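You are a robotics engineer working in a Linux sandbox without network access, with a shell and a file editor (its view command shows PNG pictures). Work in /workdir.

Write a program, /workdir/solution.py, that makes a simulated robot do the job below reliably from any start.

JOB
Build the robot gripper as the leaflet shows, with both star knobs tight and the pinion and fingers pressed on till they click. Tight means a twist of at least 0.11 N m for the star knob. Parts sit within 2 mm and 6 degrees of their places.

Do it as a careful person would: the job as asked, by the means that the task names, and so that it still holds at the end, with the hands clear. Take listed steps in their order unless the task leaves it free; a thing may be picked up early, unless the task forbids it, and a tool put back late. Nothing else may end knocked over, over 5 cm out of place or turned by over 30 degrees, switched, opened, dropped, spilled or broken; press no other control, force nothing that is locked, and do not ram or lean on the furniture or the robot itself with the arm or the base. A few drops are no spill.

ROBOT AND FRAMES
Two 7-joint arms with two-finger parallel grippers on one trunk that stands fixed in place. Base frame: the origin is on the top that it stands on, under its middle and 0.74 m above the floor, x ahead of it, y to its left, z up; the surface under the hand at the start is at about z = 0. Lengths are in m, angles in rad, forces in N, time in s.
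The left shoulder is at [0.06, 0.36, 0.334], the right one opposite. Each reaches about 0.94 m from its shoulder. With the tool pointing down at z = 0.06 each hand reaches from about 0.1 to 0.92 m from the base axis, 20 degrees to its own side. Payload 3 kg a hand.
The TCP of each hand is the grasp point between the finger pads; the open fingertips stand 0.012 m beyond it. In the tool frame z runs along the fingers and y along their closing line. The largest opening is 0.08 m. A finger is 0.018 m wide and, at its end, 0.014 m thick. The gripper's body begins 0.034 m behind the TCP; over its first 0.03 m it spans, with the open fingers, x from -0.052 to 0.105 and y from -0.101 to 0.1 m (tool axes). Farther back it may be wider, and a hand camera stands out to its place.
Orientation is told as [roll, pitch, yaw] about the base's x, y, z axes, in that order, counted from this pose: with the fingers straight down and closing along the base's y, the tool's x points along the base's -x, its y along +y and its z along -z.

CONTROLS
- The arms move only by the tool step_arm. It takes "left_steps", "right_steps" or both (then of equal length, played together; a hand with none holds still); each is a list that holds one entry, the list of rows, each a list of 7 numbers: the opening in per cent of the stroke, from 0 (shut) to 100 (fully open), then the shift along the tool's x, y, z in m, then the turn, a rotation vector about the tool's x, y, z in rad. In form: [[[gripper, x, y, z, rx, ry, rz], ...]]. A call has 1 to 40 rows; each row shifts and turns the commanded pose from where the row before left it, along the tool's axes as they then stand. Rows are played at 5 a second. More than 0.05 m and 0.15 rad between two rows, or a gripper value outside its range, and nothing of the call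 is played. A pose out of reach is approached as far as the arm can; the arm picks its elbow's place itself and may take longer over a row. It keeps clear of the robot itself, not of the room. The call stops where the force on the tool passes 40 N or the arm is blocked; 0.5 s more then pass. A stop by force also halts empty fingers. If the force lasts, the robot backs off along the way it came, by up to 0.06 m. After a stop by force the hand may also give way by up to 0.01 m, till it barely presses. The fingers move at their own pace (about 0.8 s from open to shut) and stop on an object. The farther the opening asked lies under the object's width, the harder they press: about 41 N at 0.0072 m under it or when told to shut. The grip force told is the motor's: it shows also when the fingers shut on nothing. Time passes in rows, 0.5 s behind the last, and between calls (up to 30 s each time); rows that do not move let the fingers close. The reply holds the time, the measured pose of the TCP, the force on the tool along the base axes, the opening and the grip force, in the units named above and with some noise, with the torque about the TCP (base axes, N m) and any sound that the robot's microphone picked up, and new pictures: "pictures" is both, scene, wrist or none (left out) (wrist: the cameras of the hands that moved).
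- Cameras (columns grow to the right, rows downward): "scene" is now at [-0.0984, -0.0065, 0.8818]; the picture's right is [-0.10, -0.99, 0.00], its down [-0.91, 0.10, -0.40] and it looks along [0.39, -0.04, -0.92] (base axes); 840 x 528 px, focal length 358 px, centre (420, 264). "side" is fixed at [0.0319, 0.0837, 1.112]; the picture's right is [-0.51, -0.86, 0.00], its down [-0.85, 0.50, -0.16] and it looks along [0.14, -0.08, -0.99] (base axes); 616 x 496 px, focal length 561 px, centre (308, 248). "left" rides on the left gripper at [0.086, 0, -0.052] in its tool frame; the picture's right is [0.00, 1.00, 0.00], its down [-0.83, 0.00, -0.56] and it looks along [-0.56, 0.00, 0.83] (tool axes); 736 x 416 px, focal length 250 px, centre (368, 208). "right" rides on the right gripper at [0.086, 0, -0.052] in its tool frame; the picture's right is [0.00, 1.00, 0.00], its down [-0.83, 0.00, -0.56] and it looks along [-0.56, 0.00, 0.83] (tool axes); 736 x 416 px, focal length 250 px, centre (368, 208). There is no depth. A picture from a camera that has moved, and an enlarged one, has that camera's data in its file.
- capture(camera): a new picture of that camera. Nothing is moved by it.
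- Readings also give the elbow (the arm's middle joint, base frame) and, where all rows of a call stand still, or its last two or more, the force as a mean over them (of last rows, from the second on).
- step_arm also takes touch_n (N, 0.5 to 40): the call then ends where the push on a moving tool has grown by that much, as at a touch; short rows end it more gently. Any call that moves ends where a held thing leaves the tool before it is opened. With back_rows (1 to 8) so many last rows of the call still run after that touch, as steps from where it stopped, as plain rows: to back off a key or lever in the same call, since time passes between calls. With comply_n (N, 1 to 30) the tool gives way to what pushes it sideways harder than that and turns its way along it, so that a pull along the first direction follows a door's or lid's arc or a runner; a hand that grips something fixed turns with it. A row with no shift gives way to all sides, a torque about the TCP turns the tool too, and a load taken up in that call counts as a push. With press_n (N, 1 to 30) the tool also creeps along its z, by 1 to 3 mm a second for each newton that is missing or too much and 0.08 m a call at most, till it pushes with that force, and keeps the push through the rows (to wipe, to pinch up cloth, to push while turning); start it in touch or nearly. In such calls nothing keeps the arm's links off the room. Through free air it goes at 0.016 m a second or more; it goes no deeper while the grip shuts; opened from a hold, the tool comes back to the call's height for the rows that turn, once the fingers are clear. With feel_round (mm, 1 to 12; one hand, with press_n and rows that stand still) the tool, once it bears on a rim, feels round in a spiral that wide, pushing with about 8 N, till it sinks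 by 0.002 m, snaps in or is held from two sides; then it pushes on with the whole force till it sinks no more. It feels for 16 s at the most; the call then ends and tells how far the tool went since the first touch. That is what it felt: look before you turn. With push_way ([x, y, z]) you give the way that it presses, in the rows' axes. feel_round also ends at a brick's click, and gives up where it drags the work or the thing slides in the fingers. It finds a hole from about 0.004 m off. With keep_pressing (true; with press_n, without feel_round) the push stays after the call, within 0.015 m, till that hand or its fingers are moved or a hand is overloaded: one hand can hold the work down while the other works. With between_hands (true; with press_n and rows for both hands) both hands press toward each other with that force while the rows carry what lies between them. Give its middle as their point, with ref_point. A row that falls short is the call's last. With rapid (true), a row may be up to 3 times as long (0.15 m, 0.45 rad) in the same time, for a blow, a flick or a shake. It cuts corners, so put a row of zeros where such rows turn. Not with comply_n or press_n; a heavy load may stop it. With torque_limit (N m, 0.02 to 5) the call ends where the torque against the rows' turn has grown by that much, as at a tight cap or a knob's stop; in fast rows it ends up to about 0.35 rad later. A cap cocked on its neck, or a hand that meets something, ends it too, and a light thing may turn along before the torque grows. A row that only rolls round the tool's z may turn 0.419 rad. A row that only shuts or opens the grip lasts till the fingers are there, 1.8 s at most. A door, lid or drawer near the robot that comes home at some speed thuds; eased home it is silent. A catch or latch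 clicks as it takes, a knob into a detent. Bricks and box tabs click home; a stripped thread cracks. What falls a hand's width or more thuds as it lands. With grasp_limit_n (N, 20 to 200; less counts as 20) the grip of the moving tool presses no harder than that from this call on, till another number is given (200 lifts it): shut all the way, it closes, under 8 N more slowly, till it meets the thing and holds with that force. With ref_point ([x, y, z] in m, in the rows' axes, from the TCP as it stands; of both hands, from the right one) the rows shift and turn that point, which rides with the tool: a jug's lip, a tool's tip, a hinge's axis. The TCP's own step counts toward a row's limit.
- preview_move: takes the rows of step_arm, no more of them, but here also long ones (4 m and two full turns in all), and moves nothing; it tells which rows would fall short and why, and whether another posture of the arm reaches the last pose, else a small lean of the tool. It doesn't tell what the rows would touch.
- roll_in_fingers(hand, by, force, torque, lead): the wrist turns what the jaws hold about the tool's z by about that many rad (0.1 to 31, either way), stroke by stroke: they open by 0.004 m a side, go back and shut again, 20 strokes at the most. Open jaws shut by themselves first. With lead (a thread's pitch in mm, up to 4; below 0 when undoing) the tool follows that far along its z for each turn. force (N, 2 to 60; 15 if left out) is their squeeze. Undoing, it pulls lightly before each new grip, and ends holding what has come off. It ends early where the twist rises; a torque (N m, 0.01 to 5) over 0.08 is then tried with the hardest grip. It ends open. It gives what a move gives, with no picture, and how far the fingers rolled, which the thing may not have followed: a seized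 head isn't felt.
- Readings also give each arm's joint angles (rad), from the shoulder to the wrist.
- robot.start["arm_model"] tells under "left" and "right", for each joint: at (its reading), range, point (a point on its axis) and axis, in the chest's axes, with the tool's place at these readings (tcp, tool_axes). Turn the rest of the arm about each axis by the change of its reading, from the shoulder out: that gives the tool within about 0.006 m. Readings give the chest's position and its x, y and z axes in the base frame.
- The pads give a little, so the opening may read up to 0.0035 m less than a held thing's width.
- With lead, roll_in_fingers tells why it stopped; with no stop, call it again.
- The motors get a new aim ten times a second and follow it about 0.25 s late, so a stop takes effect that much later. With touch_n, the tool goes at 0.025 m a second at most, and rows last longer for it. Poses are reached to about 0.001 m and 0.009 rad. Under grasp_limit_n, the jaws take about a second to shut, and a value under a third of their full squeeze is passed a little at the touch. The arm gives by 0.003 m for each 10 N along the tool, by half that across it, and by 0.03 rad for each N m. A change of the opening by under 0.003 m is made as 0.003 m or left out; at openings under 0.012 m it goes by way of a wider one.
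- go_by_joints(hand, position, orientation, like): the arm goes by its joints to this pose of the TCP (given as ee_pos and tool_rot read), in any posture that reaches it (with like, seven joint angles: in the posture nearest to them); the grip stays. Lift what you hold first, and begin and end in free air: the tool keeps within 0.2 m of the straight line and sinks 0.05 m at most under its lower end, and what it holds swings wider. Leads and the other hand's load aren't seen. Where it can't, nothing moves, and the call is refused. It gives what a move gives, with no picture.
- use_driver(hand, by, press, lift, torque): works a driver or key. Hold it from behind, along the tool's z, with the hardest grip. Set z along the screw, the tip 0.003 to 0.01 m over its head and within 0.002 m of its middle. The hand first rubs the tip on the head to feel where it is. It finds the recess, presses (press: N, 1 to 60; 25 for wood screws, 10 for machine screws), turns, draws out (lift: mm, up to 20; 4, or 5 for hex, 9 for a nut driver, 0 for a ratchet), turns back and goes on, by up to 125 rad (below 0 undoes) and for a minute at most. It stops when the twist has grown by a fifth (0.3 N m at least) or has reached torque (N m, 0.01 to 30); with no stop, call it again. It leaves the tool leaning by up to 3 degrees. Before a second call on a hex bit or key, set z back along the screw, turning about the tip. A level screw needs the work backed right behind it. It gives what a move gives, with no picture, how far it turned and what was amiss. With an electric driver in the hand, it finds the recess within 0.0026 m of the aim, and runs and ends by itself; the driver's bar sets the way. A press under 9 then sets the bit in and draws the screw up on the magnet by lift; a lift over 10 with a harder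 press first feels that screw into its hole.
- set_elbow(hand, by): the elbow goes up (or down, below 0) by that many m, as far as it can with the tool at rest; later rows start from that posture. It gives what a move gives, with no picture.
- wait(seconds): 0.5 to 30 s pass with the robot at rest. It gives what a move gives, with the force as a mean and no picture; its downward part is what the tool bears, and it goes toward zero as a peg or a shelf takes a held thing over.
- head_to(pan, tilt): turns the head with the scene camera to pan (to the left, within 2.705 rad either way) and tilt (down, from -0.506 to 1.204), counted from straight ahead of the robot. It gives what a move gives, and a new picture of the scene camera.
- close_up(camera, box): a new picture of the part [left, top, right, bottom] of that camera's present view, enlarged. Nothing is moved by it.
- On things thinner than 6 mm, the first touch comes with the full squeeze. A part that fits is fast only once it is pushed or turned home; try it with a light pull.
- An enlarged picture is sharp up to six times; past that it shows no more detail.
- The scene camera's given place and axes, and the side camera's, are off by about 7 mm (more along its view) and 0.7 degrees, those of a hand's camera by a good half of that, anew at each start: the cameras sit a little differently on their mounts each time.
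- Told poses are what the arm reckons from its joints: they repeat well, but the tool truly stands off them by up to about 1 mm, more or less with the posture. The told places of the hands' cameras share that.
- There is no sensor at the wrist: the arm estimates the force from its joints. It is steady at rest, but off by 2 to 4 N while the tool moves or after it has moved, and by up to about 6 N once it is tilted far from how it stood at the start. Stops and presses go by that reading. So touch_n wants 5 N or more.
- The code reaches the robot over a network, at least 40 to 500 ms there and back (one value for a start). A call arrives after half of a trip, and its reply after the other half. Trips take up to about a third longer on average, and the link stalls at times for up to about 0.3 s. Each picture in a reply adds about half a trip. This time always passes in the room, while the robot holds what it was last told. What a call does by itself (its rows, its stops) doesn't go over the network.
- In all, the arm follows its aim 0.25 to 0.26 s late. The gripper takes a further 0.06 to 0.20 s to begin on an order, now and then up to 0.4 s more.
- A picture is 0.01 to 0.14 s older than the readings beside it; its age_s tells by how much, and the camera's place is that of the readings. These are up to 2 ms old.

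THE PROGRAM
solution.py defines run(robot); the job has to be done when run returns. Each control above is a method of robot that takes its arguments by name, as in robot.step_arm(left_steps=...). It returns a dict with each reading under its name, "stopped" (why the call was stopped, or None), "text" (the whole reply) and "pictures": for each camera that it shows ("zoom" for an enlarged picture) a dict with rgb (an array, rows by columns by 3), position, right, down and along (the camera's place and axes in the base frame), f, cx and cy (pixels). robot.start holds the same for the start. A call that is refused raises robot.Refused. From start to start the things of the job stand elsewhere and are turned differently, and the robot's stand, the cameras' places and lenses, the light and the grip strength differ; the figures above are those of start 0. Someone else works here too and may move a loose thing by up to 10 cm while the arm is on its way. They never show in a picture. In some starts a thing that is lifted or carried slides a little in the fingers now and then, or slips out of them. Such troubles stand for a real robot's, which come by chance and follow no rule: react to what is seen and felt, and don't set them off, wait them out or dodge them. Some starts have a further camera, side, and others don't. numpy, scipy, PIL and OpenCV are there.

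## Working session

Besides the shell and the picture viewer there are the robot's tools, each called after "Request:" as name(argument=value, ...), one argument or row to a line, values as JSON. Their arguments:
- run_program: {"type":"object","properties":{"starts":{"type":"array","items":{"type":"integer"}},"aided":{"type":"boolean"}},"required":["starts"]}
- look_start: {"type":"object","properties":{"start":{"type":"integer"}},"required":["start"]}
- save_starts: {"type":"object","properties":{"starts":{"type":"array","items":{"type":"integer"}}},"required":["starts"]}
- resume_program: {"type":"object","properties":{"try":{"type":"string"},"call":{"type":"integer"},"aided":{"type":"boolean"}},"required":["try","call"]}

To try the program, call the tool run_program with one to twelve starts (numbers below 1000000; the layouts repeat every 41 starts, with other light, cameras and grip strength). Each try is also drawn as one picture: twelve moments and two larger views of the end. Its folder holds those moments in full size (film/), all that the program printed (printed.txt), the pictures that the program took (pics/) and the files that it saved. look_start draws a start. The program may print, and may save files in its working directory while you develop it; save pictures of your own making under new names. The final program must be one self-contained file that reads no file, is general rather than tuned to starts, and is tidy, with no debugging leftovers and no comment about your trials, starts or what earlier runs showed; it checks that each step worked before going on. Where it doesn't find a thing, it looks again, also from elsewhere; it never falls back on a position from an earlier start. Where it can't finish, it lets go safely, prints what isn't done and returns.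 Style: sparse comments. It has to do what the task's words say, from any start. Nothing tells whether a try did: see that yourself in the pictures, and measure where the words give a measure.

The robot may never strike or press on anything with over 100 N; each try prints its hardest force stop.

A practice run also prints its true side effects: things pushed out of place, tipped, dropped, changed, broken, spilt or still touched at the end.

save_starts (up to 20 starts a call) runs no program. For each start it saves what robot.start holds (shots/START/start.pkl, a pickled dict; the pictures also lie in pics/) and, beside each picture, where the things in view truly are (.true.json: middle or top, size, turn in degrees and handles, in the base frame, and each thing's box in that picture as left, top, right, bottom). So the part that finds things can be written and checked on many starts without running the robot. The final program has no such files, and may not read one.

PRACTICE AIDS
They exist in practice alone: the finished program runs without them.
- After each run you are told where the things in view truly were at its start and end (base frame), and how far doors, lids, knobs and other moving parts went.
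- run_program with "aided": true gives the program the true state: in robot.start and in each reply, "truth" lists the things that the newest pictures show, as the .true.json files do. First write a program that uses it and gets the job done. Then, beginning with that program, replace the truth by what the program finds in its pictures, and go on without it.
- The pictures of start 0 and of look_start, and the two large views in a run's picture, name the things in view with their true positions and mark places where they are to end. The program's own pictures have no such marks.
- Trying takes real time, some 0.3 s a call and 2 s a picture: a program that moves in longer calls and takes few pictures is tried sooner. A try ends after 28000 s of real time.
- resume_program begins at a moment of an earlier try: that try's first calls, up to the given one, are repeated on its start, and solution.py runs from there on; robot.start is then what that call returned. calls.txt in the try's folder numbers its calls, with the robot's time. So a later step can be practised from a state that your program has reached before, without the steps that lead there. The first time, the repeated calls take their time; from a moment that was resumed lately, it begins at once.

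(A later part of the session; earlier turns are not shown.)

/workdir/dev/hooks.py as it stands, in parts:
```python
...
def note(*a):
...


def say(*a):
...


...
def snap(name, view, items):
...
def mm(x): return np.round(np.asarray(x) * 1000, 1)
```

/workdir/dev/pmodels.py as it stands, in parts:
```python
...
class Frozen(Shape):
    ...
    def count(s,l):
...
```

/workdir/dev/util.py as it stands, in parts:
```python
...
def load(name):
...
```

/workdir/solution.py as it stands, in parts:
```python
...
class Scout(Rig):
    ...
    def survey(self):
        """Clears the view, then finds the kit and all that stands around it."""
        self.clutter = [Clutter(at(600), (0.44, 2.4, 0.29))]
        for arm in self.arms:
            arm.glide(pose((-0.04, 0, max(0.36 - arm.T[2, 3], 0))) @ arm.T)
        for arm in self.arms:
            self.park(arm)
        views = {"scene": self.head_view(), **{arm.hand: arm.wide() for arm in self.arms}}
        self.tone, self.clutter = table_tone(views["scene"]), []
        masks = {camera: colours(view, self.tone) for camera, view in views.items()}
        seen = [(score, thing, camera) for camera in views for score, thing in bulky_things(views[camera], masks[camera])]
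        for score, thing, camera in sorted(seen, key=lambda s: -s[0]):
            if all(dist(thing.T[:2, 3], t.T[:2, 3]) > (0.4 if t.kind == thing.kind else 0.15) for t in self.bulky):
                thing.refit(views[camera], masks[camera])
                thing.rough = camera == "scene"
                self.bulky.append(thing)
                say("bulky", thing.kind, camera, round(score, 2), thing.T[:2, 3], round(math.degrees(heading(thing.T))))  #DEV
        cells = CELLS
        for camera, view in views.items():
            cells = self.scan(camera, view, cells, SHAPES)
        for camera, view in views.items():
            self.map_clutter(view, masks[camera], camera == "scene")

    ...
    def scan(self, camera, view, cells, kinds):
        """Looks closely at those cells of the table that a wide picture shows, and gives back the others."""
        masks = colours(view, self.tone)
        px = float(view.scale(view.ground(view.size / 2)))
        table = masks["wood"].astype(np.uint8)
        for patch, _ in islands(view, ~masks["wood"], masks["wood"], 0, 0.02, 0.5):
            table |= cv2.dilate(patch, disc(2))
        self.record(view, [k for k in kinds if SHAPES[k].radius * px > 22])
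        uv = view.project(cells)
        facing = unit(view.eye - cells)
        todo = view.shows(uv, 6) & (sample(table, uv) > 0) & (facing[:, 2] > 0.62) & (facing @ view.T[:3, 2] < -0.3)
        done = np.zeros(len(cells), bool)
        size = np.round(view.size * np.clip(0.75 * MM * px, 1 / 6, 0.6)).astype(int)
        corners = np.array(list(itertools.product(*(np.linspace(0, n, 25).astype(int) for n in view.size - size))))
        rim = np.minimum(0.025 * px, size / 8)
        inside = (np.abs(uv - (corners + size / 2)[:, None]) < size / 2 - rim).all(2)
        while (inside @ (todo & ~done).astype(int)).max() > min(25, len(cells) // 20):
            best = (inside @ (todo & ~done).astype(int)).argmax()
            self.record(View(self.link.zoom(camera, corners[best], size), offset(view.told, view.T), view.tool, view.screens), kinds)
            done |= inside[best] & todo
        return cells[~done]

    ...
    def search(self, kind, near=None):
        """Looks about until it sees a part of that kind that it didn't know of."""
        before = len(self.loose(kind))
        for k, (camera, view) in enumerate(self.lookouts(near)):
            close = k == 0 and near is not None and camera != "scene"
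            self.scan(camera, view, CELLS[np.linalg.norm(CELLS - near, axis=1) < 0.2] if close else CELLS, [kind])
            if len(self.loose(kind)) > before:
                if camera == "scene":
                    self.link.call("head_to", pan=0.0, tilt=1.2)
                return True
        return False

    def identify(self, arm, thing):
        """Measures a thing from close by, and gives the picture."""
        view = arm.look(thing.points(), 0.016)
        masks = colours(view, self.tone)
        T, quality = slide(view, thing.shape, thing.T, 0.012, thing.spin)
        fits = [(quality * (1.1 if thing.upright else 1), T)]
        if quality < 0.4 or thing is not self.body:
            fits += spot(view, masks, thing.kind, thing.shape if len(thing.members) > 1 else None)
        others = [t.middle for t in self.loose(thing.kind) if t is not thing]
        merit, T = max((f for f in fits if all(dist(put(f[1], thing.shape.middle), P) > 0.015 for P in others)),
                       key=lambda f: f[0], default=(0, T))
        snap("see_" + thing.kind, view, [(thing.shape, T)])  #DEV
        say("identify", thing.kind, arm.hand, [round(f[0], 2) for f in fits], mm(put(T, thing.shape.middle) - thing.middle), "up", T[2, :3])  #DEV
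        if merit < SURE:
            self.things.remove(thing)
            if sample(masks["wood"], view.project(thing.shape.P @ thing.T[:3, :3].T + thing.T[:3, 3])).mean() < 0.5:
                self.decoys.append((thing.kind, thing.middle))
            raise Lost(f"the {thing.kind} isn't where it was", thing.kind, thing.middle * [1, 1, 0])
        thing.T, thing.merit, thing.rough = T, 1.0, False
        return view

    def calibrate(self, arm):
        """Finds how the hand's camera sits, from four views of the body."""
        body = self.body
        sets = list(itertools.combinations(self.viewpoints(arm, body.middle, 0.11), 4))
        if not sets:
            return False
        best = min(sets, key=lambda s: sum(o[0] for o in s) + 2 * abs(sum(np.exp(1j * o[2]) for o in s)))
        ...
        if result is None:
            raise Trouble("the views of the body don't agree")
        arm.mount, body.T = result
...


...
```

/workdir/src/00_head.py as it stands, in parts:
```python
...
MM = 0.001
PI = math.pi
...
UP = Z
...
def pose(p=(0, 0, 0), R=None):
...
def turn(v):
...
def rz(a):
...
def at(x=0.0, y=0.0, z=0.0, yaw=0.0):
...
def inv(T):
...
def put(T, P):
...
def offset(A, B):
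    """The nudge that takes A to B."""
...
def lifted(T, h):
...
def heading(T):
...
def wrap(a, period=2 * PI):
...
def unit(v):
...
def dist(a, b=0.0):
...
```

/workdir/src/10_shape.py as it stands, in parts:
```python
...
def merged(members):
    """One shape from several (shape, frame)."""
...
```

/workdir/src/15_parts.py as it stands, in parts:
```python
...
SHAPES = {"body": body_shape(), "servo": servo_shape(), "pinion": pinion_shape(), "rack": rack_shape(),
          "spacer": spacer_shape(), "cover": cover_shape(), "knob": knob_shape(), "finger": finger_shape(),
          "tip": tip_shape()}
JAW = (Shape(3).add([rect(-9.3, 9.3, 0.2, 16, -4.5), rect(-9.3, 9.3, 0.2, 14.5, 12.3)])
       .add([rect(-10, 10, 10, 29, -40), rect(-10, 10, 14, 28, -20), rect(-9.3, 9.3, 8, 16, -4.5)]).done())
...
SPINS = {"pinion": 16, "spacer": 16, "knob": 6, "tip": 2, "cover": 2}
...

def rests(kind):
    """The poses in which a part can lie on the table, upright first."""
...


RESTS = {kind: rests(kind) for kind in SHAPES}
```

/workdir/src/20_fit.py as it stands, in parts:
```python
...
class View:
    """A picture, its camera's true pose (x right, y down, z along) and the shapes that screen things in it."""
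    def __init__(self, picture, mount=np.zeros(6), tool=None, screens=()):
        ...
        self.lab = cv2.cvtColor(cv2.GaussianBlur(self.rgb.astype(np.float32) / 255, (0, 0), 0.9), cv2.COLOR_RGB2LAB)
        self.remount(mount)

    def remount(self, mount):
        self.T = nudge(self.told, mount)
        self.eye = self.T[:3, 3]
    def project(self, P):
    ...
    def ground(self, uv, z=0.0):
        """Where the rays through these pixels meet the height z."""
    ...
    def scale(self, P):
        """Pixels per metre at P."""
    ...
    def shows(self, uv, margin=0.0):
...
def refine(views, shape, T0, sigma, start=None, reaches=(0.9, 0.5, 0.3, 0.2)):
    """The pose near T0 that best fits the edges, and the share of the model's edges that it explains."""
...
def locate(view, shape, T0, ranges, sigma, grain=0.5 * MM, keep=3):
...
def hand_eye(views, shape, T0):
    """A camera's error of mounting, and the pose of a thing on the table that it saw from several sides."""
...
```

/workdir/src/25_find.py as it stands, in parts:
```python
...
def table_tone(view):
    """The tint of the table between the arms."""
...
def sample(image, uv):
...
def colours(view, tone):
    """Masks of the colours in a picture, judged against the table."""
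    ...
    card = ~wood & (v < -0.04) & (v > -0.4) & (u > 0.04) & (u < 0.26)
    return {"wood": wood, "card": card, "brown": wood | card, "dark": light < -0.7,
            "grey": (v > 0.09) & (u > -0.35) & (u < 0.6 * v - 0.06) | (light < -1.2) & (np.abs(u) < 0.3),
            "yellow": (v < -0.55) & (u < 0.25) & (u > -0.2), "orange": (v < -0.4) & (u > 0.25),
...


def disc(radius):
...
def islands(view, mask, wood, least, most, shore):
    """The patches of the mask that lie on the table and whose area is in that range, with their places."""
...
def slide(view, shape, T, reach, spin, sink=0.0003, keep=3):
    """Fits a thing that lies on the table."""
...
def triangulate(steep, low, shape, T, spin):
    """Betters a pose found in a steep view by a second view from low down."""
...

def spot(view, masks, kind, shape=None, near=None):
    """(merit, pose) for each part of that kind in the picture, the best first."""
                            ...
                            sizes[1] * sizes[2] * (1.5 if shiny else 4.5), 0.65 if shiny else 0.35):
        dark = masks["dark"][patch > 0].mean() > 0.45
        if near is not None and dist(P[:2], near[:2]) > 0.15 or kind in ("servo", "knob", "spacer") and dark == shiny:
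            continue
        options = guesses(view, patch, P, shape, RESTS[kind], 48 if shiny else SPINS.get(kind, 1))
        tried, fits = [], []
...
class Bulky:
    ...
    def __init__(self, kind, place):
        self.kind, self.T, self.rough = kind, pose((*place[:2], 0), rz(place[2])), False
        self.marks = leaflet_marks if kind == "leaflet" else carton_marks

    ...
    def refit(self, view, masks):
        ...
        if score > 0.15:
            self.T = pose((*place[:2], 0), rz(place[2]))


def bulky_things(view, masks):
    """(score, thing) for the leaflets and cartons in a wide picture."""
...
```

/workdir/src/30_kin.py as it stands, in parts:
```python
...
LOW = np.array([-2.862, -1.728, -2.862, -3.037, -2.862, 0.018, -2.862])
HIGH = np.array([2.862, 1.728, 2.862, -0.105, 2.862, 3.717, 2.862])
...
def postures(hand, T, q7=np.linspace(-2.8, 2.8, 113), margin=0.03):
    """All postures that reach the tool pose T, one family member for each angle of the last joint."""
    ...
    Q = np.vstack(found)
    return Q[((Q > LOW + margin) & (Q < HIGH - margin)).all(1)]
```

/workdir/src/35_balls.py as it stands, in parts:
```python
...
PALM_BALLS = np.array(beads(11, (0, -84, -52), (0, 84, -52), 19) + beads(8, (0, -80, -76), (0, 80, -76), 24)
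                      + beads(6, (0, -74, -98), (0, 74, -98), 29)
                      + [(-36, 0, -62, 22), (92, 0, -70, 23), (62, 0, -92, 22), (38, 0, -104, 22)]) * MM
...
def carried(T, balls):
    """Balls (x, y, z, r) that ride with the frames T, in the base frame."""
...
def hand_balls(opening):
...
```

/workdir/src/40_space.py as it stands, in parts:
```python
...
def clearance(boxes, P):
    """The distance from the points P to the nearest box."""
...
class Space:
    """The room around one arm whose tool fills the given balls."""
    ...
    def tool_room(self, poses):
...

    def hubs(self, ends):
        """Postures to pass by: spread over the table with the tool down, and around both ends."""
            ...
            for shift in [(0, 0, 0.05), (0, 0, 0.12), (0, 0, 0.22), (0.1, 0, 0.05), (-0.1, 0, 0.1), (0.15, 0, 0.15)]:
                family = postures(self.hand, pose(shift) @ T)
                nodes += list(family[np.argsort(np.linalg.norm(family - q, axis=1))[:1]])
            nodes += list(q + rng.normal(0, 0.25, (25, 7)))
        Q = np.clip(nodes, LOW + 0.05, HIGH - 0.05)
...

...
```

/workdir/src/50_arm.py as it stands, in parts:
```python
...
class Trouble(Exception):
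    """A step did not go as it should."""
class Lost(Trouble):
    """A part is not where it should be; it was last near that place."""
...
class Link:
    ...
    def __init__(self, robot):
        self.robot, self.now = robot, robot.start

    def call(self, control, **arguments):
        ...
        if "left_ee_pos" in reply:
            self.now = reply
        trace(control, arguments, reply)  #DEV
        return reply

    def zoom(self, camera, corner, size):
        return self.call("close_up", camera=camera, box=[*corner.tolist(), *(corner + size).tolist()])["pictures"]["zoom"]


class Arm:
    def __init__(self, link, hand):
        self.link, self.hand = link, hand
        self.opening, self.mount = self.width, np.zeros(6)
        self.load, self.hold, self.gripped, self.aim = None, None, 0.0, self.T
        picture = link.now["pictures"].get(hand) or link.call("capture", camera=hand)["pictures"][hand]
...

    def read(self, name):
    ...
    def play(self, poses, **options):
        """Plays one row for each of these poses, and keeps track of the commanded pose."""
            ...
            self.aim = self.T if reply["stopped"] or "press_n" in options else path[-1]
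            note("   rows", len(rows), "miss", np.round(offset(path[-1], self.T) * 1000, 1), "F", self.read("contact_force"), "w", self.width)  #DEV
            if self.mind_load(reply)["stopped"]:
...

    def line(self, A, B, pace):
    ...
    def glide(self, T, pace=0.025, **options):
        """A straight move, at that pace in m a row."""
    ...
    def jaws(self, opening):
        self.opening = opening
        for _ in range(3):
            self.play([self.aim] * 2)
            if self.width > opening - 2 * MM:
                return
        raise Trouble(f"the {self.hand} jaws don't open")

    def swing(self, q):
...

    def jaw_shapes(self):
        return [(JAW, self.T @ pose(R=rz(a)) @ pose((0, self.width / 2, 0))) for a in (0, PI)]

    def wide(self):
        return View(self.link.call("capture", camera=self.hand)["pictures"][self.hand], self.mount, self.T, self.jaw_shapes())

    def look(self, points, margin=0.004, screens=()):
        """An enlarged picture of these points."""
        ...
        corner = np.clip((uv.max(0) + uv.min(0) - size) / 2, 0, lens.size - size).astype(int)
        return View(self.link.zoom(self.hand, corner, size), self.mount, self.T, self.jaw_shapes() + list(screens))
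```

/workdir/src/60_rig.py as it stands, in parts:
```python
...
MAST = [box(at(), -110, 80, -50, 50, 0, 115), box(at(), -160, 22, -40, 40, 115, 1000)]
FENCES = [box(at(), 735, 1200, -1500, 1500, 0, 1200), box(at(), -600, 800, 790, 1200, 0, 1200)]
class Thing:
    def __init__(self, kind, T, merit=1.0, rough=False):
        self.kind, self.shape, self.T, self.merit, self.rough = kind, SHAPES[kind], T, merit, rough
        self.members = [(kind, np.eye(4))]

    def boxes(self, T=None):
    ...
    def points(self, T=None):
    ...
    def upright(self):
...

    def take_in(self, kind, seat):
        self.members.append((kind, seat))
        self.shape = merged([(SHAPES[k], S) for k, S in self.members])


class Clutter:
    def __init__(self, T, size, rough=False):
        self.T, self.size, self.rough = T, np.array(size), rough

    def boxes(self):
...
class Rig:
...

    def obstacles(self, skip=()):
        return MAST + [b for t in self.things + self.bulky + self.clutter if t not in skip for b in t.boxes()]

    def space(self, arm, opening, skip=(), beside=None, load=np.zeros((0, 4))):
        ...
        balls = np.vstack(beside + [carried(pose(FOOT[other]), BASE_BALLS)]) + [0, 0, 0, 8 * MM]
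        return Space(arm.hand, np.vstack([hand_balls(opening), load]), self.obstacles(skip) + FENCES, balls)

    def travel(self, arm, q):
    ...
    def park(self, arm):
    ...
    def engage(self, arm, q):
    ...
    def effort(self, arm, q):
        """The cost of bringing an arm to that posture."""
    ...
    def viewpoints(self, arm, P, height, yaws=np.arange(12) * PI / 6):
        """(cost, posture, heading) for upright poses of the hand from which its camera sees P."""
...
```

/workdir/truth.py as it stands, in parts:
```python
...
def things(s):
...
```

```bash
cd /workdir && grep -h "  in \| press\|  left " runs/014_start66/log.txt runs/013_start25/log.txt runs/012_start25/log.txt runs/011_start25/log.txt | cut -c1-150 | head -40
python - <<'E'
def sub(p,a,b):
    t=open(p).read(); assert t.count(a)==1,(p,a,t.count(a)); open(p,'w').write(t.replace(a,b))
# colours / spot
sub('src/25_find.py','''"dark": light < -0.7,
''','''"dark": light < -0.7, "dim": light < -0.1,
            "odd": (np.hypot(u, v) > 0.15) | (light < -1.0),
''')
sub('src/25_find.py','''        dark = masks["dark"][patch > 0].mean() > 0.45
        if near is not None and dist(P[:2], near[:2]) > 0.15 or kind in ("servo", "knob", "spacer") and dark == shiny:
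            continue
''','''        dark, dim = (masks[shade][patch > 0].mean() for shade in ("dark", "dim"))
        if {"servo": dark < 0.45, "knob": dim < 0.6, "spacer": dark > 0.45}.get(kind):
            continue
''')
sub('src/25_find.py','def spot(view, masks, kind, shape=None, near=None):','def spot(view, masks, kind, shape=None):')
sub('src/25_find.py','self.kind, self.T, self.rough = kind, pose((*place[:2], 0), rz(place[2])), False','self.kind, self.T, self.source = kind, pose((*place[:2], 0), rz(place[2])), None')
sub('src/25_find.py','''            self.T = pose((*place[:2], 0), rz(place[2]))
''','''            self.T, self.source = pose((*place[:2], 0), rz(place[2])), view
''')
sub('src/20_fit.py','''        self.remount(mount)

''','''        self.remount(mount)
        self.slack = 0.03

''')
sub('src/15_parts.py','''def rests(kind):''','''def grounded(shape, T, height=0.0):
    """T, raised or lowered till the shape's lowest corner is at that height."""
    return lifted(T, height - put(T, shape.corners)[:, 2].min())


def rests(kind):''')
sub('src/30_kin.py','''    return Q[((Q > LOW + margin) & (Q < HIGH - margin)).all(1)]
''','''    return Q[((Q > LOW + margin) & (Q < HIGH - margin)).all(1)]


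def nearest(hand, T, q):
    """The posture for T that is most like q, in a list that is empty if there is none."""
    family = postures(hand, T)
    return list(family[np.argsort(np.linalg.norm(family - q, axis=1))[:1]])
''')
sub('src/40_space.py','''                family = postures(self.hand, pose(shift) @ T)
                nodes += list(family[np.argsort(np.linalg.norm(family - q, axis=1))[:1]])
''','''                nodes += nearest(self.hand, pose(shift) @ T, q)
''')
sub('src/40_space.py','''    def hubs(self, ends):''','''    def lane(self, T, back):
        """The cost and first posture of a straight move that ends at T and begins that far back, or None."""
        path = [pose(back * k) @ T for k in np.linspace(1, 0, 6)]
        room = self.tool_room(path).min()
        stance = room > MM and self.stance([path[0], path[-1]])
        return (stance[0] + 2 * max(1 - room / 0.015, 0) ** 2, stance[1]) if stance else None

    def hubs(self, ends):''')
sub('src/50_arm.py','''        self.opening = opening
        for _ in range(3):
            self.play([self.aim] * 2)
            if self.width > opening - 2 * MM:
                return
        raise Trouble(f"the {self.hand} jaws don't open")
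''','''        self.opening = opening = min(opening, 0.08)
        for _ in range(4):
            if abs(self.width - opening) < 3 * MM:
                return
            self.play([self.aim] * 2)
        raise Trouble(f"the {self.hand} jaws don't open")

    def shut(self, width):
        """Shuts the jaws, and tells whether they hold something of that width."""
        self.opening, before = 0.0, 1.0
        for _ in range(3):
            self.play([self.aim] * 2)
            if self.width < width + 2.5 * MM or self.width > before - MM:
                break
            before = self.width
        self.gripped = self.width
        return -3.6 * MM < self.width - width < 2.5 * MM

    def rise(self, height):
        self.aim = self.T
        self.glide(lifted(self.aim, height))
''')
sub('src/50_arm.py','''        self.robot, self.now = robot, robot.start
''','''        self.robot, self.now, self.clicks = robot, robot.start, 0
''')
sub('src/50_arm.py','''            self.now = reply
''','''            self.now = reply
        heard = [line for line in reply["text"].splitlines() if line.startswith("heard")]
        self.clicks += any("snap" in line or "click" in line for line in heard)
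''')
sub('src/50_arm.py','''        self.opening, self.mount = self.width, np.zeros(6)
''','''        self.opening, self.mount, self.calibrated = self.width, np.zeros(6), False
''')
sub('src/50_arm.py','''    def jaw_shapes(self):
        return [(JAW, self.T @ pose(R=rz(a)) @ pose((0, self.width / 2, 0))) for a in (0, PI)]
''','''    def screens(self):
        """The jaws and what they hold."""
        jaws = [(JAW, self.T @ pose(R=rz(a)) @ pose((0, self.width / 2, 0))) for a in (0, PI)]
        return jaws + ([(self.load.shape, self.T @ self.hold)] if self.load else [])
''')
sub('src/50_arm.py','self.mount, self.T, self.jaw_shapes())','self.mount, self.T, self.screens())')
sub('src/50_arm.py','self.jaw_shapes() + list(screens))','self.screens() + list(screens))')
sub('src/60_rig.py','''    def __init__(self, kind, T, merit=1.0, rough=False):
        self.kind, self.shape, self.T, self.merit, self.rough = kind, SHAPES[kind], T, merit, rough
''','''    """A part of the kit. Its source is the wide picture that showed it, till it has been seen from close by."""

    def __init__(self, kind, T, merit=1.0, source=None):
        self.kind, self.shape, self.T, self.merit, self.source = kind, SHAPES[kind], T, merit, source
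''')
sub('src/60_rig.py','''    def take_in(self, kind, seat):
        self.members.append((kind, seat))
''','''    def set_member(self, n, kind, seat):
        self.members[n:n + 1] = [(kind, seat)]
''')
sub('src/60_rig.py','''    def __init__(self, T, size, rough=False):
        self.T, self.size, self.rough = T, np.array(size), rough
''','''    kind = "clutter"

    def __init__(self, T, size, source=None):
        self.T, self.size, self.source = T, np.array(size), source
''')
sub('src/60_rig.py','''    def obstacles(self, skip=()):
        return MAST + [b for t in self.things + self.bulky + self.clutter if t not in skip for b in t.boxes()]
''','''    def everything(self, skip=()):
        return [t for t in self.things + self.bulky + self.clutter if t not in skip]
''')
sub('src/60_rig.py','''        return Space(arm.hand, np.vstack([hand_balls(opening), load]), self.obstacles(skip) + FENCES, balls)
''','''        boxes = MAST + FENCES + [b for t in self.everything(skip) for b in t.boxes()]
        return Space(arm.hand, np.vstack([hand_balls(min(opening, 0.08)), load]), boxes, balls)
''')
E
cat > src/65_scout.py <<'E'


# ---------------------------------------------------------------- looking for things

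CELLS = np.array(list(itertools.product(np.arange(-0.04, 0.66, 0.02), np.arange(-0.9, 0.62, 0.02), [0.01])))
SURE = 0.33


def overlap(a, b, margin):
    return clearance(b.boxes(), a.boxes()[0][0][:3, 3]) < margin


class Scout(Rig):
    def __init__(self, robot):
        super().__init__(robot)
        self.tone, self.decoys, self.body = None, [], None

    def head_view(self, pan=0.0):
        return View(self.link.call("head_to", pan=pan, tilt=1.2)["pictures"]["scene"])

    def survey(self):
        """Clears the view, then finds the kit and all that stands around it."""
        self.things, self.bulky, self.clutter = [], [], [Clutter(at(600), (0.44, 2.4, 0.29))]
        for arm in self.arms:
            arm.glide(pose((-0.04, 0, max(0.36 - arm.T[2, 3], 0))) @ arm.T)
        for arm in self.arms:
            self.park(arm)
        views = {"scene": self.head_view(), **{arm.hand: arm.wide() for arm in self.arms}}
        self.tone, self.clutter = table_tone(views["scene"]), []
        masks = {view: colours(view, self.tone) for view in views.values()}
        seen = [(score, thing, view) for view in masks for score, thing in bulky_things(view, masks[view])]
        for score, thing, view in sorted(seen, key=lambda s: -s[0]):
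            if all(dist(thing.T[:2, 3], t.T[:2, 3]) > (0.4 if t.kind == thing.kind else 0.15) for t in self.bulky):
                thing.refit(view, masks[view])
                self.bulky.append(thing)
                note("bulky", thing.kind, view.tool is None, round(score, 2), thing.T[:2, 3], round(math.degrees(heading(thing.T))))  #DEV
        cells = CELLS
        for camera, view in views.items():
            cells = self.scan(camera, view, cells, SHAPES)
        for view in masks:
            self.map_clutter(view, masks[view])

    def map_clutter(self, view, masks):
        known = self.everything()
        for patch, P in islands(view, ~masks["wood"], masks["wood"], 100 * MM ** 2, 0.02, 0.6):
            outline = view.ground(cv2.findNonZero(patch)[:, 0], 0.008)[:, :2]
            middle, size, angle = cv2.minAreaRect(outline.astype(np.float32))
            steep = dist(P[:2], view.eye[:2]) < 1.2 * view.eye[2]
            if steep and max(size) < 0.17 and min(size) > 0.008 and masks["odd"][patch > 0].mean() > 0.3:
                thing = Clutter(pose((*middle, 0), rz(math.radians(angle))), (*size, min(0.8 * min(size), 0.06)), view)
                if not any(overlap(thing, t, 0.005 if t.source is view else 0.02) for t in known):
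                    self.clutter.append(thing)

    def scan(self, camera, view, cells, kinds):
        """Looks closely at those cells of the table that a wide picture shows, and gives back the others."""
        masks = colours(view, self.tone)
        px = float(view.scale(view.ground(view.size / 2)))
        table = masks["wood"].astype(np.uint8)
        for patch, _ in islands(view, ~masks["wood"], masks["wood"], 0, 0.02, 0.5):
            table |= cv2.dilate(patch, disc(2))
        self.record(view, view, [k for k in kinds if SHAPES[k].radius * px > 22])
        uv = view.project(cells)
        facing = unit(view.eye - cells)
        todo = view.shows(uv, 6) & (sample(table, uv) > 0) & (facing[:, 2] > 0.62) & (facing @ view.T[:3, 2] < -0.3)
        done = np.zeros(len(cells), bool)
        size = np.round(view.size * np.clip(0.75 * MM * px, 1 / 6, 0.6)).astype(int)
        corners = np.array(list(itertools.product(*(np.linspace(0, n, 25).astype(int) for n in view.size - size))))
        rim = np.minimum(0.025 * px, size / 8)
        inside = (np.abs(uv - (corners + size / 2)[:, None]) < size / 2 - rim).all(2)
        while (inside @ (todo & ~done).astype(int)).max() > min(25, len(cells) // 20):
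            best = (inside @ (todo & ~done).astype(int)).argmax()
            picture = self.link.zoom(camera, corners[best], size)
            self.record(View(picture, offset(view.told, view.T), view.tool, view.screens), view, kinds)
            done |= inside[best] & todo
        return cells[~done]

    def record(self, view, source, kinds):
        masks = colours(view, self.tone)
        for kind in kinds:
            rivals = self.loose(kind)
            shape = self.body.shape if kind == "body" and self.body and len(self.body.members) > 1 else None
            for merit, T in spot(view, masks, kind, shape):
                if kind in ("pinion", "knob") and T[2, 2] < -0.98:
                    T = T @ pose(R=turn((PI, 0, 0)))
                T = grounded(SHAPES[kind], T, RESTS[kind][0][2, 3])
                thing = Thing(kind, T, merit - 0.15 * (kind == "spacer" and T[2, 2] < 0.9), source)
                twins = [t for t in rivals if dist(t.middle, thing.middle) < 0.02 + thing.shape.radius / 2][:1]
                rivals = [t for t in rivals if t not in twins]
                twins += [t for t in self.things if t.kind != kind and (overlap(thing, t, 0.004) or overlap(t, thing, 0.004))]
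                refuted = any(k == kind and dist(P, thing.middle) < 0.02 for k, P in self.decoys)
                beaten = any(t.merit + 0.15 * (t.kind == kind and t.source is not source) > thing.merit for t in twins)
                if thing.merit > SURE and not refuted and not beaten:
                    note("  seen", kind, round(thing.merit, 2), thing.middle, "up", T[2, :3], round(math.degrees(heading(T))))  #DEV
                    self.things = [t for t in self.things if t not in twins] + [thing]
                    self.clutter = [c for c in self.clutter if not (c.source and overlap(c, thing, 0.005))]

    def loose(self, kind):
        return [t for t in self.things if t.kind == kind]

    def hover(self, P, height, count):
        """Yields an arm each time that its camera is over P, seeing it from another side."""
        options = [(c + self.effort(a, q) + 2 * (not a.calibrated), a, q, yaw)
                   for a in self.arms for c, q, yaw in self.viewpoints(a, P, height)]
        for _ in range(count):
            if options:
                _, arm, q, yaw = min(options, key=lambda o: o[0])
                options = [o for o in options if abs(wrap(o[3] - yaw)) > 1.8]
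                self.engage(arm, q)
                if not arm.load:
                    arm.jaws(0.08)
                yield arm

    def lookouts(self, near):
        """Yields (camera, wide picture, cells to scan) from one place after another, beginning near that place."""
        def around(P):
            return CELLS[np.linalg.norm(CELLS - P, axis=1) < 0.2]

        for arm in self.hover(near, 0.24, 2) if near is not None else ():
            yield arm.hand, arm.wide(), around(near)
        for arm in self.arms:
            self.park(arm)
        for pan in (0.9, -0.9) if near is None else ():
            yield "scene", self.head_view(pan), around(np.zeros(3))
        yield "scene", self.head_view(), CELLS
        for arm in self.arms:
            yield arm.hand, arm.wide(), CELLS
        places = [(0.12, 0.12), (0.12, -0.12), (0.4, 0.2), (0.4, -0.2), (0.3, -0.6), (0.3, 0.5), (0.1, -0.65)]
        for P in [t.middle * [1, 1, 0] for t in [self.body] if t] + [np.array([*p, 0]) for p in places]:
            for arm in self.hover(P, 0.24, 2):
                yield arm.hand, arm.wide(), around(P)

    def search(self, kind, near=None):
        """Looks about until it sees a part of that kind that it didn't know of."""
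        before = len(self.loose(kind))
        say("search", kind, near)  #DEV
        for camera, view, cells in self.lookouts(near):
            self.scan(camera, view, cells, [kind])
            if len(self.loose(kind)) > before:
                return
        raise Trouble(f"no {kind} is to be seen")

    def identify(self, arm, thing):
        """Measures a thing from close by, and gives the picture."""
        view = arm.look(thing.points(), 0.028 if thing.source else 0.012)
        masks = colours(view, self.tone)
        T, quality = slide(view, thing.shape, thing.T, 0.012 if thing.source else 0.006, thing.spin)
        fits = [(quality * (1.1 if thing.upright else 1), T)]
        if quality < 0.3 or thing is not self.body:
            fits += spot(view, masks, thing.kind, thing.shape if len(thing.members) > 1 else None)
        others = [t.middle for t in self.loose(thing.kind) if t is not thing]
        merit, T = max((f for f in fits if all(dist(put(f[1], thing.shape.middle), P) > 0.015 for P in others)),
                       key=lambda f: f[0], default=(0, T))
        snap("see_" + thing.kind, view, [(thing.shape, T)])  #DEV
        note("identify", thing.kind, arm.hand, [round(f[0], 2) for f in fits], mm(put(T, thing.shape.middle) - thing.middle), "up", T[2, :3], "z", mm(T[2, 3]))  #DEV
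        if merit < (0.2 if thing is self.body else 0.27):
            self.things.remove(thing)
            if thing.merit < 0.5:
                self.decoys.append((thing.kind, thing.middle))
            raise Lost(f"the {thing.kind} isn't where it was", thing.kind, thing.middle * [1, 1, 0] if thing.merit > 0.5 else None)
        self.correct(thing.source, (put(T, thing.shape.middle) - thing.middle) * [1, 1, 0])
        thing.T, thing.merit, thing.source = T, 1.0, None
        return view

    def correct(self, source, error):
        """What one picture showed is off by about the same amount all over."""
        if source and dist(error) < source.slack:
            source.slack = 0.012
            for thing in self.everything():
                if thing.source is source:
                    thing.T = pose(error) @ thing.T

    def glance(self, arm, clutter=False):
        """Measures the leaflet or carton next to a hand anew and, if asked, maps what else lies there."""
        near = [t for t in self.bulky if clearance(t.boxes(), arm.T[:3, 3] - UP * 0.02) < 0.14]
        if arm.calibrated and (near or clutter):
            view = arm.wide()
            masks = colours(view, self.tone)
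            for thing in near:
                thing.refit(view, masks)
            if clutter:
                self.map_clutter(view, masks)

    def calibrate(self, arm):
        """Finds how the hand's camera sits, from four views of the body."""
        if arm.calibrated:
            return
        body, views = self.body, []
        arm.jaws(0.08)
        sets = list(itertools.combinations(self.viewpoints(arm, body.middle, 0.11), 4))
        if not sets:
            raise Trouble(f"the {arm.hand} hand can't get over the body")
        best = min(sets, key=lambda s: sum(o[0] for o in s) + 2 * abs(sum(np.exp(1j * o[2]) for o in s)))
        for _, q, _ in sorted(best, key=lambda o: o[1][6], reverse=bool(arm.q[6] > 0)):
            self.engage(arm, q)
            views.append(arm.look(body.points(), 0.012) if views else self.identify(arm, body))
        result = hand_eye(views, body.shape, lifted(body.T, -body.T[2, 3]))
        if result is None:
            raise Trouble("the views of the body don't agree")
        (arm.mount, body.T), arm.calibrated = result, True
E
cat > src/70_handling.py <<'E'


# ---------------------------------------------------------------- taking parts up and setting them down

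RISE = 0.07
HOME = np.array([0.33, 0.0, 0.0])
Grip = namedtuple("Grip", "T width cost put rest", defaults=(0.0, np.eye(4), np.eye(4)))
Pick = namedtuple("Pick", "cost arm thing T grip q")

# The point, closing line and width for turning a part over or moving it aside.
PINCHES = {"body": [((x, 0, 35), Y, 56) for x in (0, 25, -25)], "cover": [((x, 0, 10), Y, 56) for x in (0, 30, -30)],
           "servo": [((0, 0, 24), Y, 20), ((0, 0, 27), X, 54)], "pinion": [((0, 0, 4), rz(PI / 16) @ Y, 26.2)],
           "rack": [((0, 0, 9), X, 72), ((30, 0, 31), X, 9), ((30, 0, 31), Y, 7)], "spacer": [((0, 0, 13.5), Y, 12)],
           "knob": [((0, 0, 8.6), X, 21), ((0, 0, 8.6), Y, 18.4)], "finger": [((0, 0, 42), Y, 14), ((0, 0, 42), X, 8)],
           "tip": [((0, 0, 14), X, 14.7), ((0, 0, 14), Y, 20.6)]}


def pad_height(T, width):
    """How high the jaws' lowest corner is over the table."""
    return put(T, list(itertools.product((-9.3 * MM, 9.3 * MM), (-width / 2 - 0.02, width / 2 + 0.02), [12.3 * MM])))[:, 2].min()


def regrips(kind, T):
    """Grips by which a part that lies as in T can be set down the same way up, or more upright."""
    shape, up, found = SHAPES[kind], T[2, :3], []
    for (point, axis, width), rest in itertools.product(PINCHES[kind], RESTS[kind][kind == "cover":]):
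        goal = rest[2, :3]
        plain = up @ goal > 0.98
        if max(abs(axis @ up), abs(axis @ goal)) > 0.3 or not (plain or goal[2] > up[2] + 0.5) or up @ goal < -0.5:
            continue
        rest = pose(-put(rest, shape.middle) * [1, 1, 0]) @ rest
        ways = itertools.product((0, -25, 25, -45, 45), [0]) if plain else itertools.product(range(-55, 56, 4), (0, 6, 12))
        for (tilt, short), y in itertools.product(np.radians(list(ways)), (axis, -axis)):
            z = -turn(y * tilt) @ unit(up - y * (y @ up))
            G = pose(np.array(point) * MM, np.c_[np.cross(y, z), y, z])
            leaning = grounded(shape, rest @ pose(R=turn(y * short * np.sign(np.cross(up, goal) @ y))))
            for S in (T, leaning):
                G[:3, 3] += unit(S[2, :3] - y * (y @ S[2, :3])) * max(1.5 * MM - pad_height(S @ G, width * MM), 0)
            balls = carried(np.array([T @ G, leaning @ G]), PALM_BALLS)
            room = (balls[..., 2] - balls[..., 3]).min()
            if room > 2 * MM:
                cost = abs(tilt) * plain + 6 * short + max(1 - room / 0.01, 0) + abs(point[0]) / 100 + abs(axis @ X) * 0.3
                found.append(Grip(G, width * MM, cost, leaning, rest))
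    return found


class Handler(Scout):
    def picks(self, thing, T, choices):
        """The ways to take the thing from the pose T by these (cost, arm, grip), the best first."""
        spins, spaces, found = SPINS.get(thing.kind, 1) if abs(T[2, 2]) > 0.98 else 1, {}, []
        T = lifted(T, max(-put(T, thing.shape.corners)[:, 2].min(), 0))
        for cost, arm, grip in choices:
            if (arm, grip.width) not in spaces:
                spaces[arm, grip.width] = self.space(arm, grip.width + 12 * MM, [thing])
            for S in (T @ at(yaw=2 * PI * k / spins) for k in range(spins)):
                G = lifted(S @ grip.T, max(MM - pad_height(S @ grip.T, grip.width), 0))
                lane = spaces[arm, grip.width].lane(G, UP * RISE)
                if lane:
                    found.append(Pick(cost + grip.cost + lane[0] + self.effort(arm, lane[1]), arm, thing, S,
                                      grip._replace(T=inv(S) @ G), lane[1]))
        return sorted(found, key=lambda p: p.cost)

    def crowding(self, thing, places):
        """What it costs to have the thing at these (x, y, heading), among the other things."""
        long = thing.kind in ("body", "cover")
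        ways = np.c_[np.cos(places[:, 2]), np.sin(places[:, 2]), 0 * places[:, 2]]
        spine = (places * [1, 1, 0] + UP * 0.01)[:, None] + ways[:, None] * np.linspace(-0.05, 0.05, 5)[:, None] * long
        cost = np.zeros(len(places))
        for other in self.everything([thing]):
            gap = clearance(other.boxes(), spine).min(1) - (0.032 if long else thing.shape.radius)
            reach = 0.11 if other.kind in ("body", "finger", "leaflet", "carton") else 0.06
            cost += np.where(gap > 0.012, 2 * np.maximum(1 - gap / reach, 0) ** 2, np.inf)
        return cost

    def free_places(self, thing):
        """(cost, frame) for some free places on the table."""
        places = np.array(list(itertools.product(np.arange(0.2, 0.47, 0.02), np.arange(-0.4, 0.41, 0.02),
                                                 np.arange(12) * PI / 6)))
        away = np.linalg.norm(places[:, :2] - HOME[:2], axis=1)
        if thing.kind == "body":
            cost = 60 * away ** 2 + 0.6 * np.cos(places[:, 2]) ** 2
        else:
            cost = 4 * away ** 2 + np.linalg.norm(places[:, :2] - thing.middle[:2], axis=1)
        cost += self.crowding(thing, places)
        found = []
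        while len(found) < 72 and cost.min() < np.inf:
            x, y, yaw = places[cost.argmin()]
            found.append((cost.min(), pose((x, y, 0), rz(yaw))))
            cost[(np.abs(places - (x, y, yaw)) < (0.07, 0.07, 0.1)).all(1)] = np.inf
        return found

    def berths(self, arm, thing, grip, places):
        """(cost, frame, posture) for those places at which a thing in that grip can be set down."""
        space = self.space(arm, grip.width + 12 * MM, [thing])
        lanes = [(cost, F, space.lane(self.landing(F, grip, grip.T), UP * RISE)) for cost, F in places]
        return [(cost + lane[0], F, lane[1]) for cost, F, lane in lanes if lane]

    @staticmethod
    def landing(frame, grip, G):
        T = frame @ grip.put @ G
        return lifted(T, max(MM - pad_height(T, grip.width), 0))

    def plan_shift(self, thing, prospect):
        """The best (pick, frame, posture) to move a thing to a pose whose prospect is not None."""
        picks = self.picks(thing, thing.T, [(0, arm, grip) for arm in self.arms for grip in regrips(thing.kind, thing.T)])
        places, options, plans, prospects = self.free_places(thing), [], [], {}
        for arm, rises in itertools.product(self.arms, (True, False)):
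            fitting = [p for p in picks if p.arm is arm and (p.grip.rest[2, 2] > thing.T[2, 2] + 0.3) == rises]
            for pick in fitting[:4 if rises else 2]:
                options += [(pick.cost + cost + 0.12 * dist(pick.q, q) + 3 * (1 - pick.grip.rest[2, 2]), pick, F, q)
                            for cost, F, q in self.berths(arm, thing, pick.grip, places)]
        for cost, pick, F, q in sorted(options, key=lambda o: o[0]):
            key = (F @ pick.grip.rest).tobytes()
            if key not in prospects:
                prospects[key] = prospect(F @ pick.grip.rest)
            if prospects[key] is not None:
                plans.append((cost + prospects[key], pick, F, q))
            if len(plans) > 4 or len(prospects) > 40:
                break
        note("  shift", thing.kind, len(picks), len(options), len(prospects), [round(p[0], 1) for p in plans])  #DEV
        return min(plans, key=lambda p: p[0])[1:] if plans else None

    def shift(self, thing, prospect):
        """Turns or moves a thing, and tells whether it found a way to try."""
        plan = self.plan_shift(thing, prospect)
        if plan and self.take(plan[0]):
            self.put_down(plan[0].arm, plan[0].grip, *plan[1:])
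        return bool(plan)

    def take(self, pick):
        """Goes over a thing and takes it, unless a close look shows that the pick doesn't suit it."""
        arm, thing = pick.arm, pick.thing
        self.calibrate(arm)
        arm.jaws(pick.grip.width + 12 * MM)
        self.engage(arm, pick.q)
        steep = self.identify(arm, thing)
        self.glance(arm)
        for again in self.picks(thing, thing.T, [(0, arm, pick.grip)]) if thing.T[2, :3] @ pick.T[2, :3] > 0.98 else ():
            way = offset(arm.T, lifted(again.T @ again.grip.T, RISE))
            if dist(way[:3]) < 0.04 and dist(way[3:]) < 0.6 and dist(again.q, arm.q) < 1.2:
                thing.T = again.T
                self.grasp(arm, thing, again.grip, steep)
                return True
        return False

    def grasp(self, arm, thing, grip, steep):
        goal = thing.T @ grip.T
        top = lifted(goal, RISE - 0.01)
        arm.play(arm.line(arm.aim, top, 0.02) + arm.line(top, goal, 0.005), touch_n=12)
        if dist(arm.T[:3, 3], goal[:3, 3]) > 3 * MM:
            raise Trouble(f"something is in the way next to the {thing.kind}")
        low = arm.look(thing.points(), 0.004)
        thing.T, _ = triangulate(steep, low, thing.shape, thing.T, thing.spin)
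        snap("low_" + thing.kind, low, [(thing.shape, thing.T)])  #DEV
        aside = ((thing.T @ grip.T)[:3, 3] - arm.T[:3, 3]) * [1, 1, 0]
        if dist(aside) > 1.5 * MM:
            arm.glide(pose(aside) @ arm.aim, 0.005)
        if not arm.shut(grip.width):
            raise Trouble(f"the jaws didn't get hold of the {thing.kind}")
        view = arm.look(thing.points(), 0.004)
        T, quality = slide(view, thing.shape, thing.T, 0.0025, thing.spin, sink=0)
        snap("shut_" + thing.kind, view, [(thing.shape, T)])  #DEV
        note("  shut", thing.kind, arm.width, round(quality, 2), mm(offset(thing.T, T)), "hold", mm(offset(inv(grip.T), inv(arm.T) @ T)))  #DEV
        if thing.kind == "cover" and T[2, 3] > 6 * MM:
            self.clutter.append(Clutter(lifted(T, -T[2, 3]), (0.072, 0.072, 0.012)))
        self.things.remove(thing)
        arm.load, arm.hold, arm.grip = thing, inv(arm.T) @ (T if quality > 0.15 else thing.T), grip
        arm.glide(lifted(arm.aim, RISE))

    def has_slid(self, arm):
        """Whether a picture shows the held part elsewhere in the jaws than it was."""
        shape = merged([(arm.load.shape, arm.hold)])
        view = arm.look(arm.load.points(arm.T @ arm.hold), 0.006)
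        view.screens.pop()
        _, still = refine([view], shape, arm.T, np.full(6, 1e-6))
        T, moved = locate(view, shape, arm.T, (0.003, 0, 0.006, 0, 0.12, 0), (0.003, 0.0005, 0.006, 0.003, 0.12, 0.01))
        before, after = (view.project(put(S, shape.P)) for S in (arm.T, T))
        slip = np.linalg.norm(after - before, axis=1).mean() / view.scale(put(T, shape.middle))
        snap("held_" + arm.load.kind, view, [(shape, T)])  #DEV
        note("  held", arm.load.kind, round(still, 2), round(moved, 2), mm(slip), mm(offset(arm.T, T)), "w", arm.width)  #DEV
        return moved > still + 0.05 and slip > 0.6 * MM

    def let_go(self, arm, spare):
        width, arm.load, arm.aim = arm.grip.width, None, arm.T
        arm.jaws(width + spare)

    def put_down(self, arm, grip, frame, q):
        thing = arm.load
        self.engage(arm, q)
        goal = self.landing(frame, grip, inv(arm.hold))
        top, near = lifted(goal, RISE - 0.01), lifted(goal, 8 * MM)
        if not arm.play(arm.line(arm.aim, top, 0.02) + arm.line(top, near, 0.005), touch_n=10)["stopped"]:
            arm.glide(lifted(goal, -2 * MM), 0.001, touch_n=6)
        note("  put", thing.kind, mm(offset(goal, arm.T)), "height", mm(arm.T[2, 3] - goal[2, 3]), arm.read("contact_force"))  #DEV
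        if arm.T[2, 3] - goal[2, 3] > 0.012:
            self.clutter.append(Clutter(frame, (0.04, 0.04, 0.03)))
            raise Trouble(f"something is in the way under the {thing.kind}")
        thing.T = frame @ grip.rest
        self.things.append(thing)
        self.let_go(arm, 12 * MM)
        arm.rise(RISE)

    def put_aside(self, arm):
        """Sets what an arm holds on a free place."""
        arm.load.T = arm.T @ arm.hold
        berths = self.berths(arm, arm.load, arm.grip, self.free_places(arm.load))
        if not berths:
            raise Trouble(f"there is no free place for the {arm.load.kind}")
        _, frame, q = min(berths, key=lambda b: b[0] + self.effort(arm, b[2]))
        self.put_down(arm, arm.grip, frame, q)
E
sed -i 's/self.load, self.hold, self.gripped, self.aim = None, None, 0.0, self.T/self.load, self.hold, self.grip, self.gripped, self.aim = None, None, None, 0.0, self.T/' src/50_arm.py
```

```text
[42 t75]   in 0 off [-0.1  0.1  8.4 -2.8 -5.1 -4.2] F [-0.2  0.4  1.5] M [-0.12  0.04 -0.1 ] w 0.0195 False
[45 t78]   left servo 0.75 0.45 [  0.22  -0.06   0.38   1.02  -5.02 -11.27]
[60 t98]   in off [-0.2  0.1 10.3  1.2  0.4 -2.2] F [-0.9 -1.2  0.1] M [ 0.05 -0.06  0.19] w 0.025 stopped in row 3 (right hand): the force on the too
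[61 t101]   press 10 off [-0.4  0.3 10.2  2.8  2.7 -1.2] F [-3.4 -0.6 10.4] M [ 0.04 -0.04  0.18] w 0.025 
[62 t103]   press 16 off [-0.6  0.3 10.1  3.1  0.7 -1.2] F [-5.1 -1.6 15.9] M [-0.02  0.    0.17] w 0.025 
[63 t106]   press 22 off [-0.6 -0.5  6.   3.1  0.7 -2.2] F [-6.2 -2.7 21.7] M [0.08 0.13 0.04] w 0.025 
[64 t108]   press 30 off [-0.8 -0.4  5.6  2.8  2.7 -2.2] F [-8.6 -4.4 30.9] M [0.03 0.18 0.02] w 0.025 
[67 t112]   left pinion 0.75 0.67 [ -0.15  -0.32   2.61 -26.52  -5.53 -30.39]
[82 t138]   in 0 off [-0.2  0.2  0.2 -0.  -0.2 -5. ] F [-1.  -0.9  4.9] M [ 0.05  0.3  -0.02] w 0.0066 False
[85 t141]   left rack 0.65 0.64 [-0.01  0.34 -0.06  0.83 -9.29  0.2 ]
[100 t167]   in 0 off [-0.1  0.3 -0.5 -1.7 -0.5 -1.6] F [-0.6 -0.4  1.7] M [ 0.06 -0.04  0.05] w 0.0066 False
[103 t170]   left rack 0.55 0.67 [-1.19 -0.    0.18  7.63  4.35  1.34]
[121 t203]   in 0 off [-0.4 -0.4  1.8 -1.3  0.7  0.5] F [-1.  -1.8  2.3] M [0.25 0.03 0.  ] w 0.0109 False
[124 t205]   left spacer 0.46 0.69 [ 0.2  -0.06 -0.85  4.26 -5.31  0.  ]
[139 t226]   in 0 off [ 0.7 -0.3 25.6  2.3  1.2 -0.5] F [ 0.4 -1.7 -0.9] M [ 0.32  0.1  -0.02] w 0.0113 True
[142 t233]   in 1.2 off [-1.6 -0.9  1.7 -7.  -2.6 -0.5] F [-0.2  0.  -1.4] M [ 0.1   0.07 -0.12] w 0.0113 False
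[145 t236]   left spacer 0.46 0.72 [ 0.04 -0.18 -0.2  -0.7  -1.12 -0.  ]
[163 t267]   in 0 off [-0.2 -0.1  0.4  2.9  4.3 -3.8] F [-0.7 -0.2  0.8] M [ 0.08 -0.15  0.06] w 0.0558 False
[166 t270]   left cover 0.59 0.71 [ 0.08 -0.16 -0.88  1.78  3.7  -0.25]
[184 t302]   in off [ 0.6 -0.3  5.5  3.1  2.  -3. ] F [ 0.4 -0.6  1.4] M [0.05 0.22 0.04] w 0.0187 stopped in row 10 (left hand): the force on the too
[193 t464]   left knob 0.04 0.23 [  2.02  -0.65  -4.54   7.23   8.33 142.46]
[40 t82]   in off [-0.4  0.3 23.8 -1.1 -1.1  1.2] F [-0.5 -0.5 -0.9] M [ 0.   -0.02 -0.11] w 0.0194 True
[45 t94]   left servo 0.09 0.16 [  2.42   1.57   6.4   -8.28 -11.97  -0.28]
[61 t125]   in off [ 0.4  0.  -1.7  1.4 -1.8  2.6] F [-0.6 -1.4 -1.6] M [0.34 0.01 0.14] w 0.0 stops so far: 1, the hardest at 40 N
[62 t128]   press 10 off [  0.2  -0.1 -34.3   1.4  -1.8   1.6] F [-0.6 -1.2 -1.4] M [-0.03  0.05 -0.04] w 0.0 stops so far: 1, the hardest at 40 N
[63 t131]   press 16 off [ -0.8   0.1 -70.5  -1.4   1.7   2.6] F [-2.4 -6.1 20.1] M [ 0.33  0.39 -0.16] w 0.0 stops so far: 1, the hardest at 40 N
[64 t133]   press 22 off [ -0.8   0.5 -70.5  -1.4   1.7   2.6] F [-2.9 -6.9 22.9] M [ 0.33  0.44 -0.16] w 0.0 stops so far: 1, the hardest at 40 N
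[65 t136]   press 30 off [ -1.    1.1 -70.3  -2.6   2.5   2.6] F [-3.4 -8.8 30.7] M [ 0.2   0.56 -0.15] w 0.0 stops so far: 1, the hardest at 40 N
[68 t140]   left pinion 0.04 0.19 [  2.24  -2.01  -3.14  17.12   2.48 117.29]
[83 t170]   in off [ 0.6 -0.1  1.9  6.   6.   0.6] F [ 2.6 -2.5  5.2] M [0.26 0.55 0.18] w 0.0066 False
[86 t174]   left rack 0.06 0.11 [  1.93   0.15  -0.4   -4.83  10.72 -18.39]
[45 t86]  in off [ 0.7  0.6 24.8  4.5 -0.3 -0.3] F [-1.  -2.7  0. ] M [ 0.41  0.01 -0.13] w 0.0194 stopped in row 5 (right hand): the force on the too
[48 t89]  left servo 0.67 0.35 [-0.06  0.2   7.24  2.   14.03 -8.62]
```

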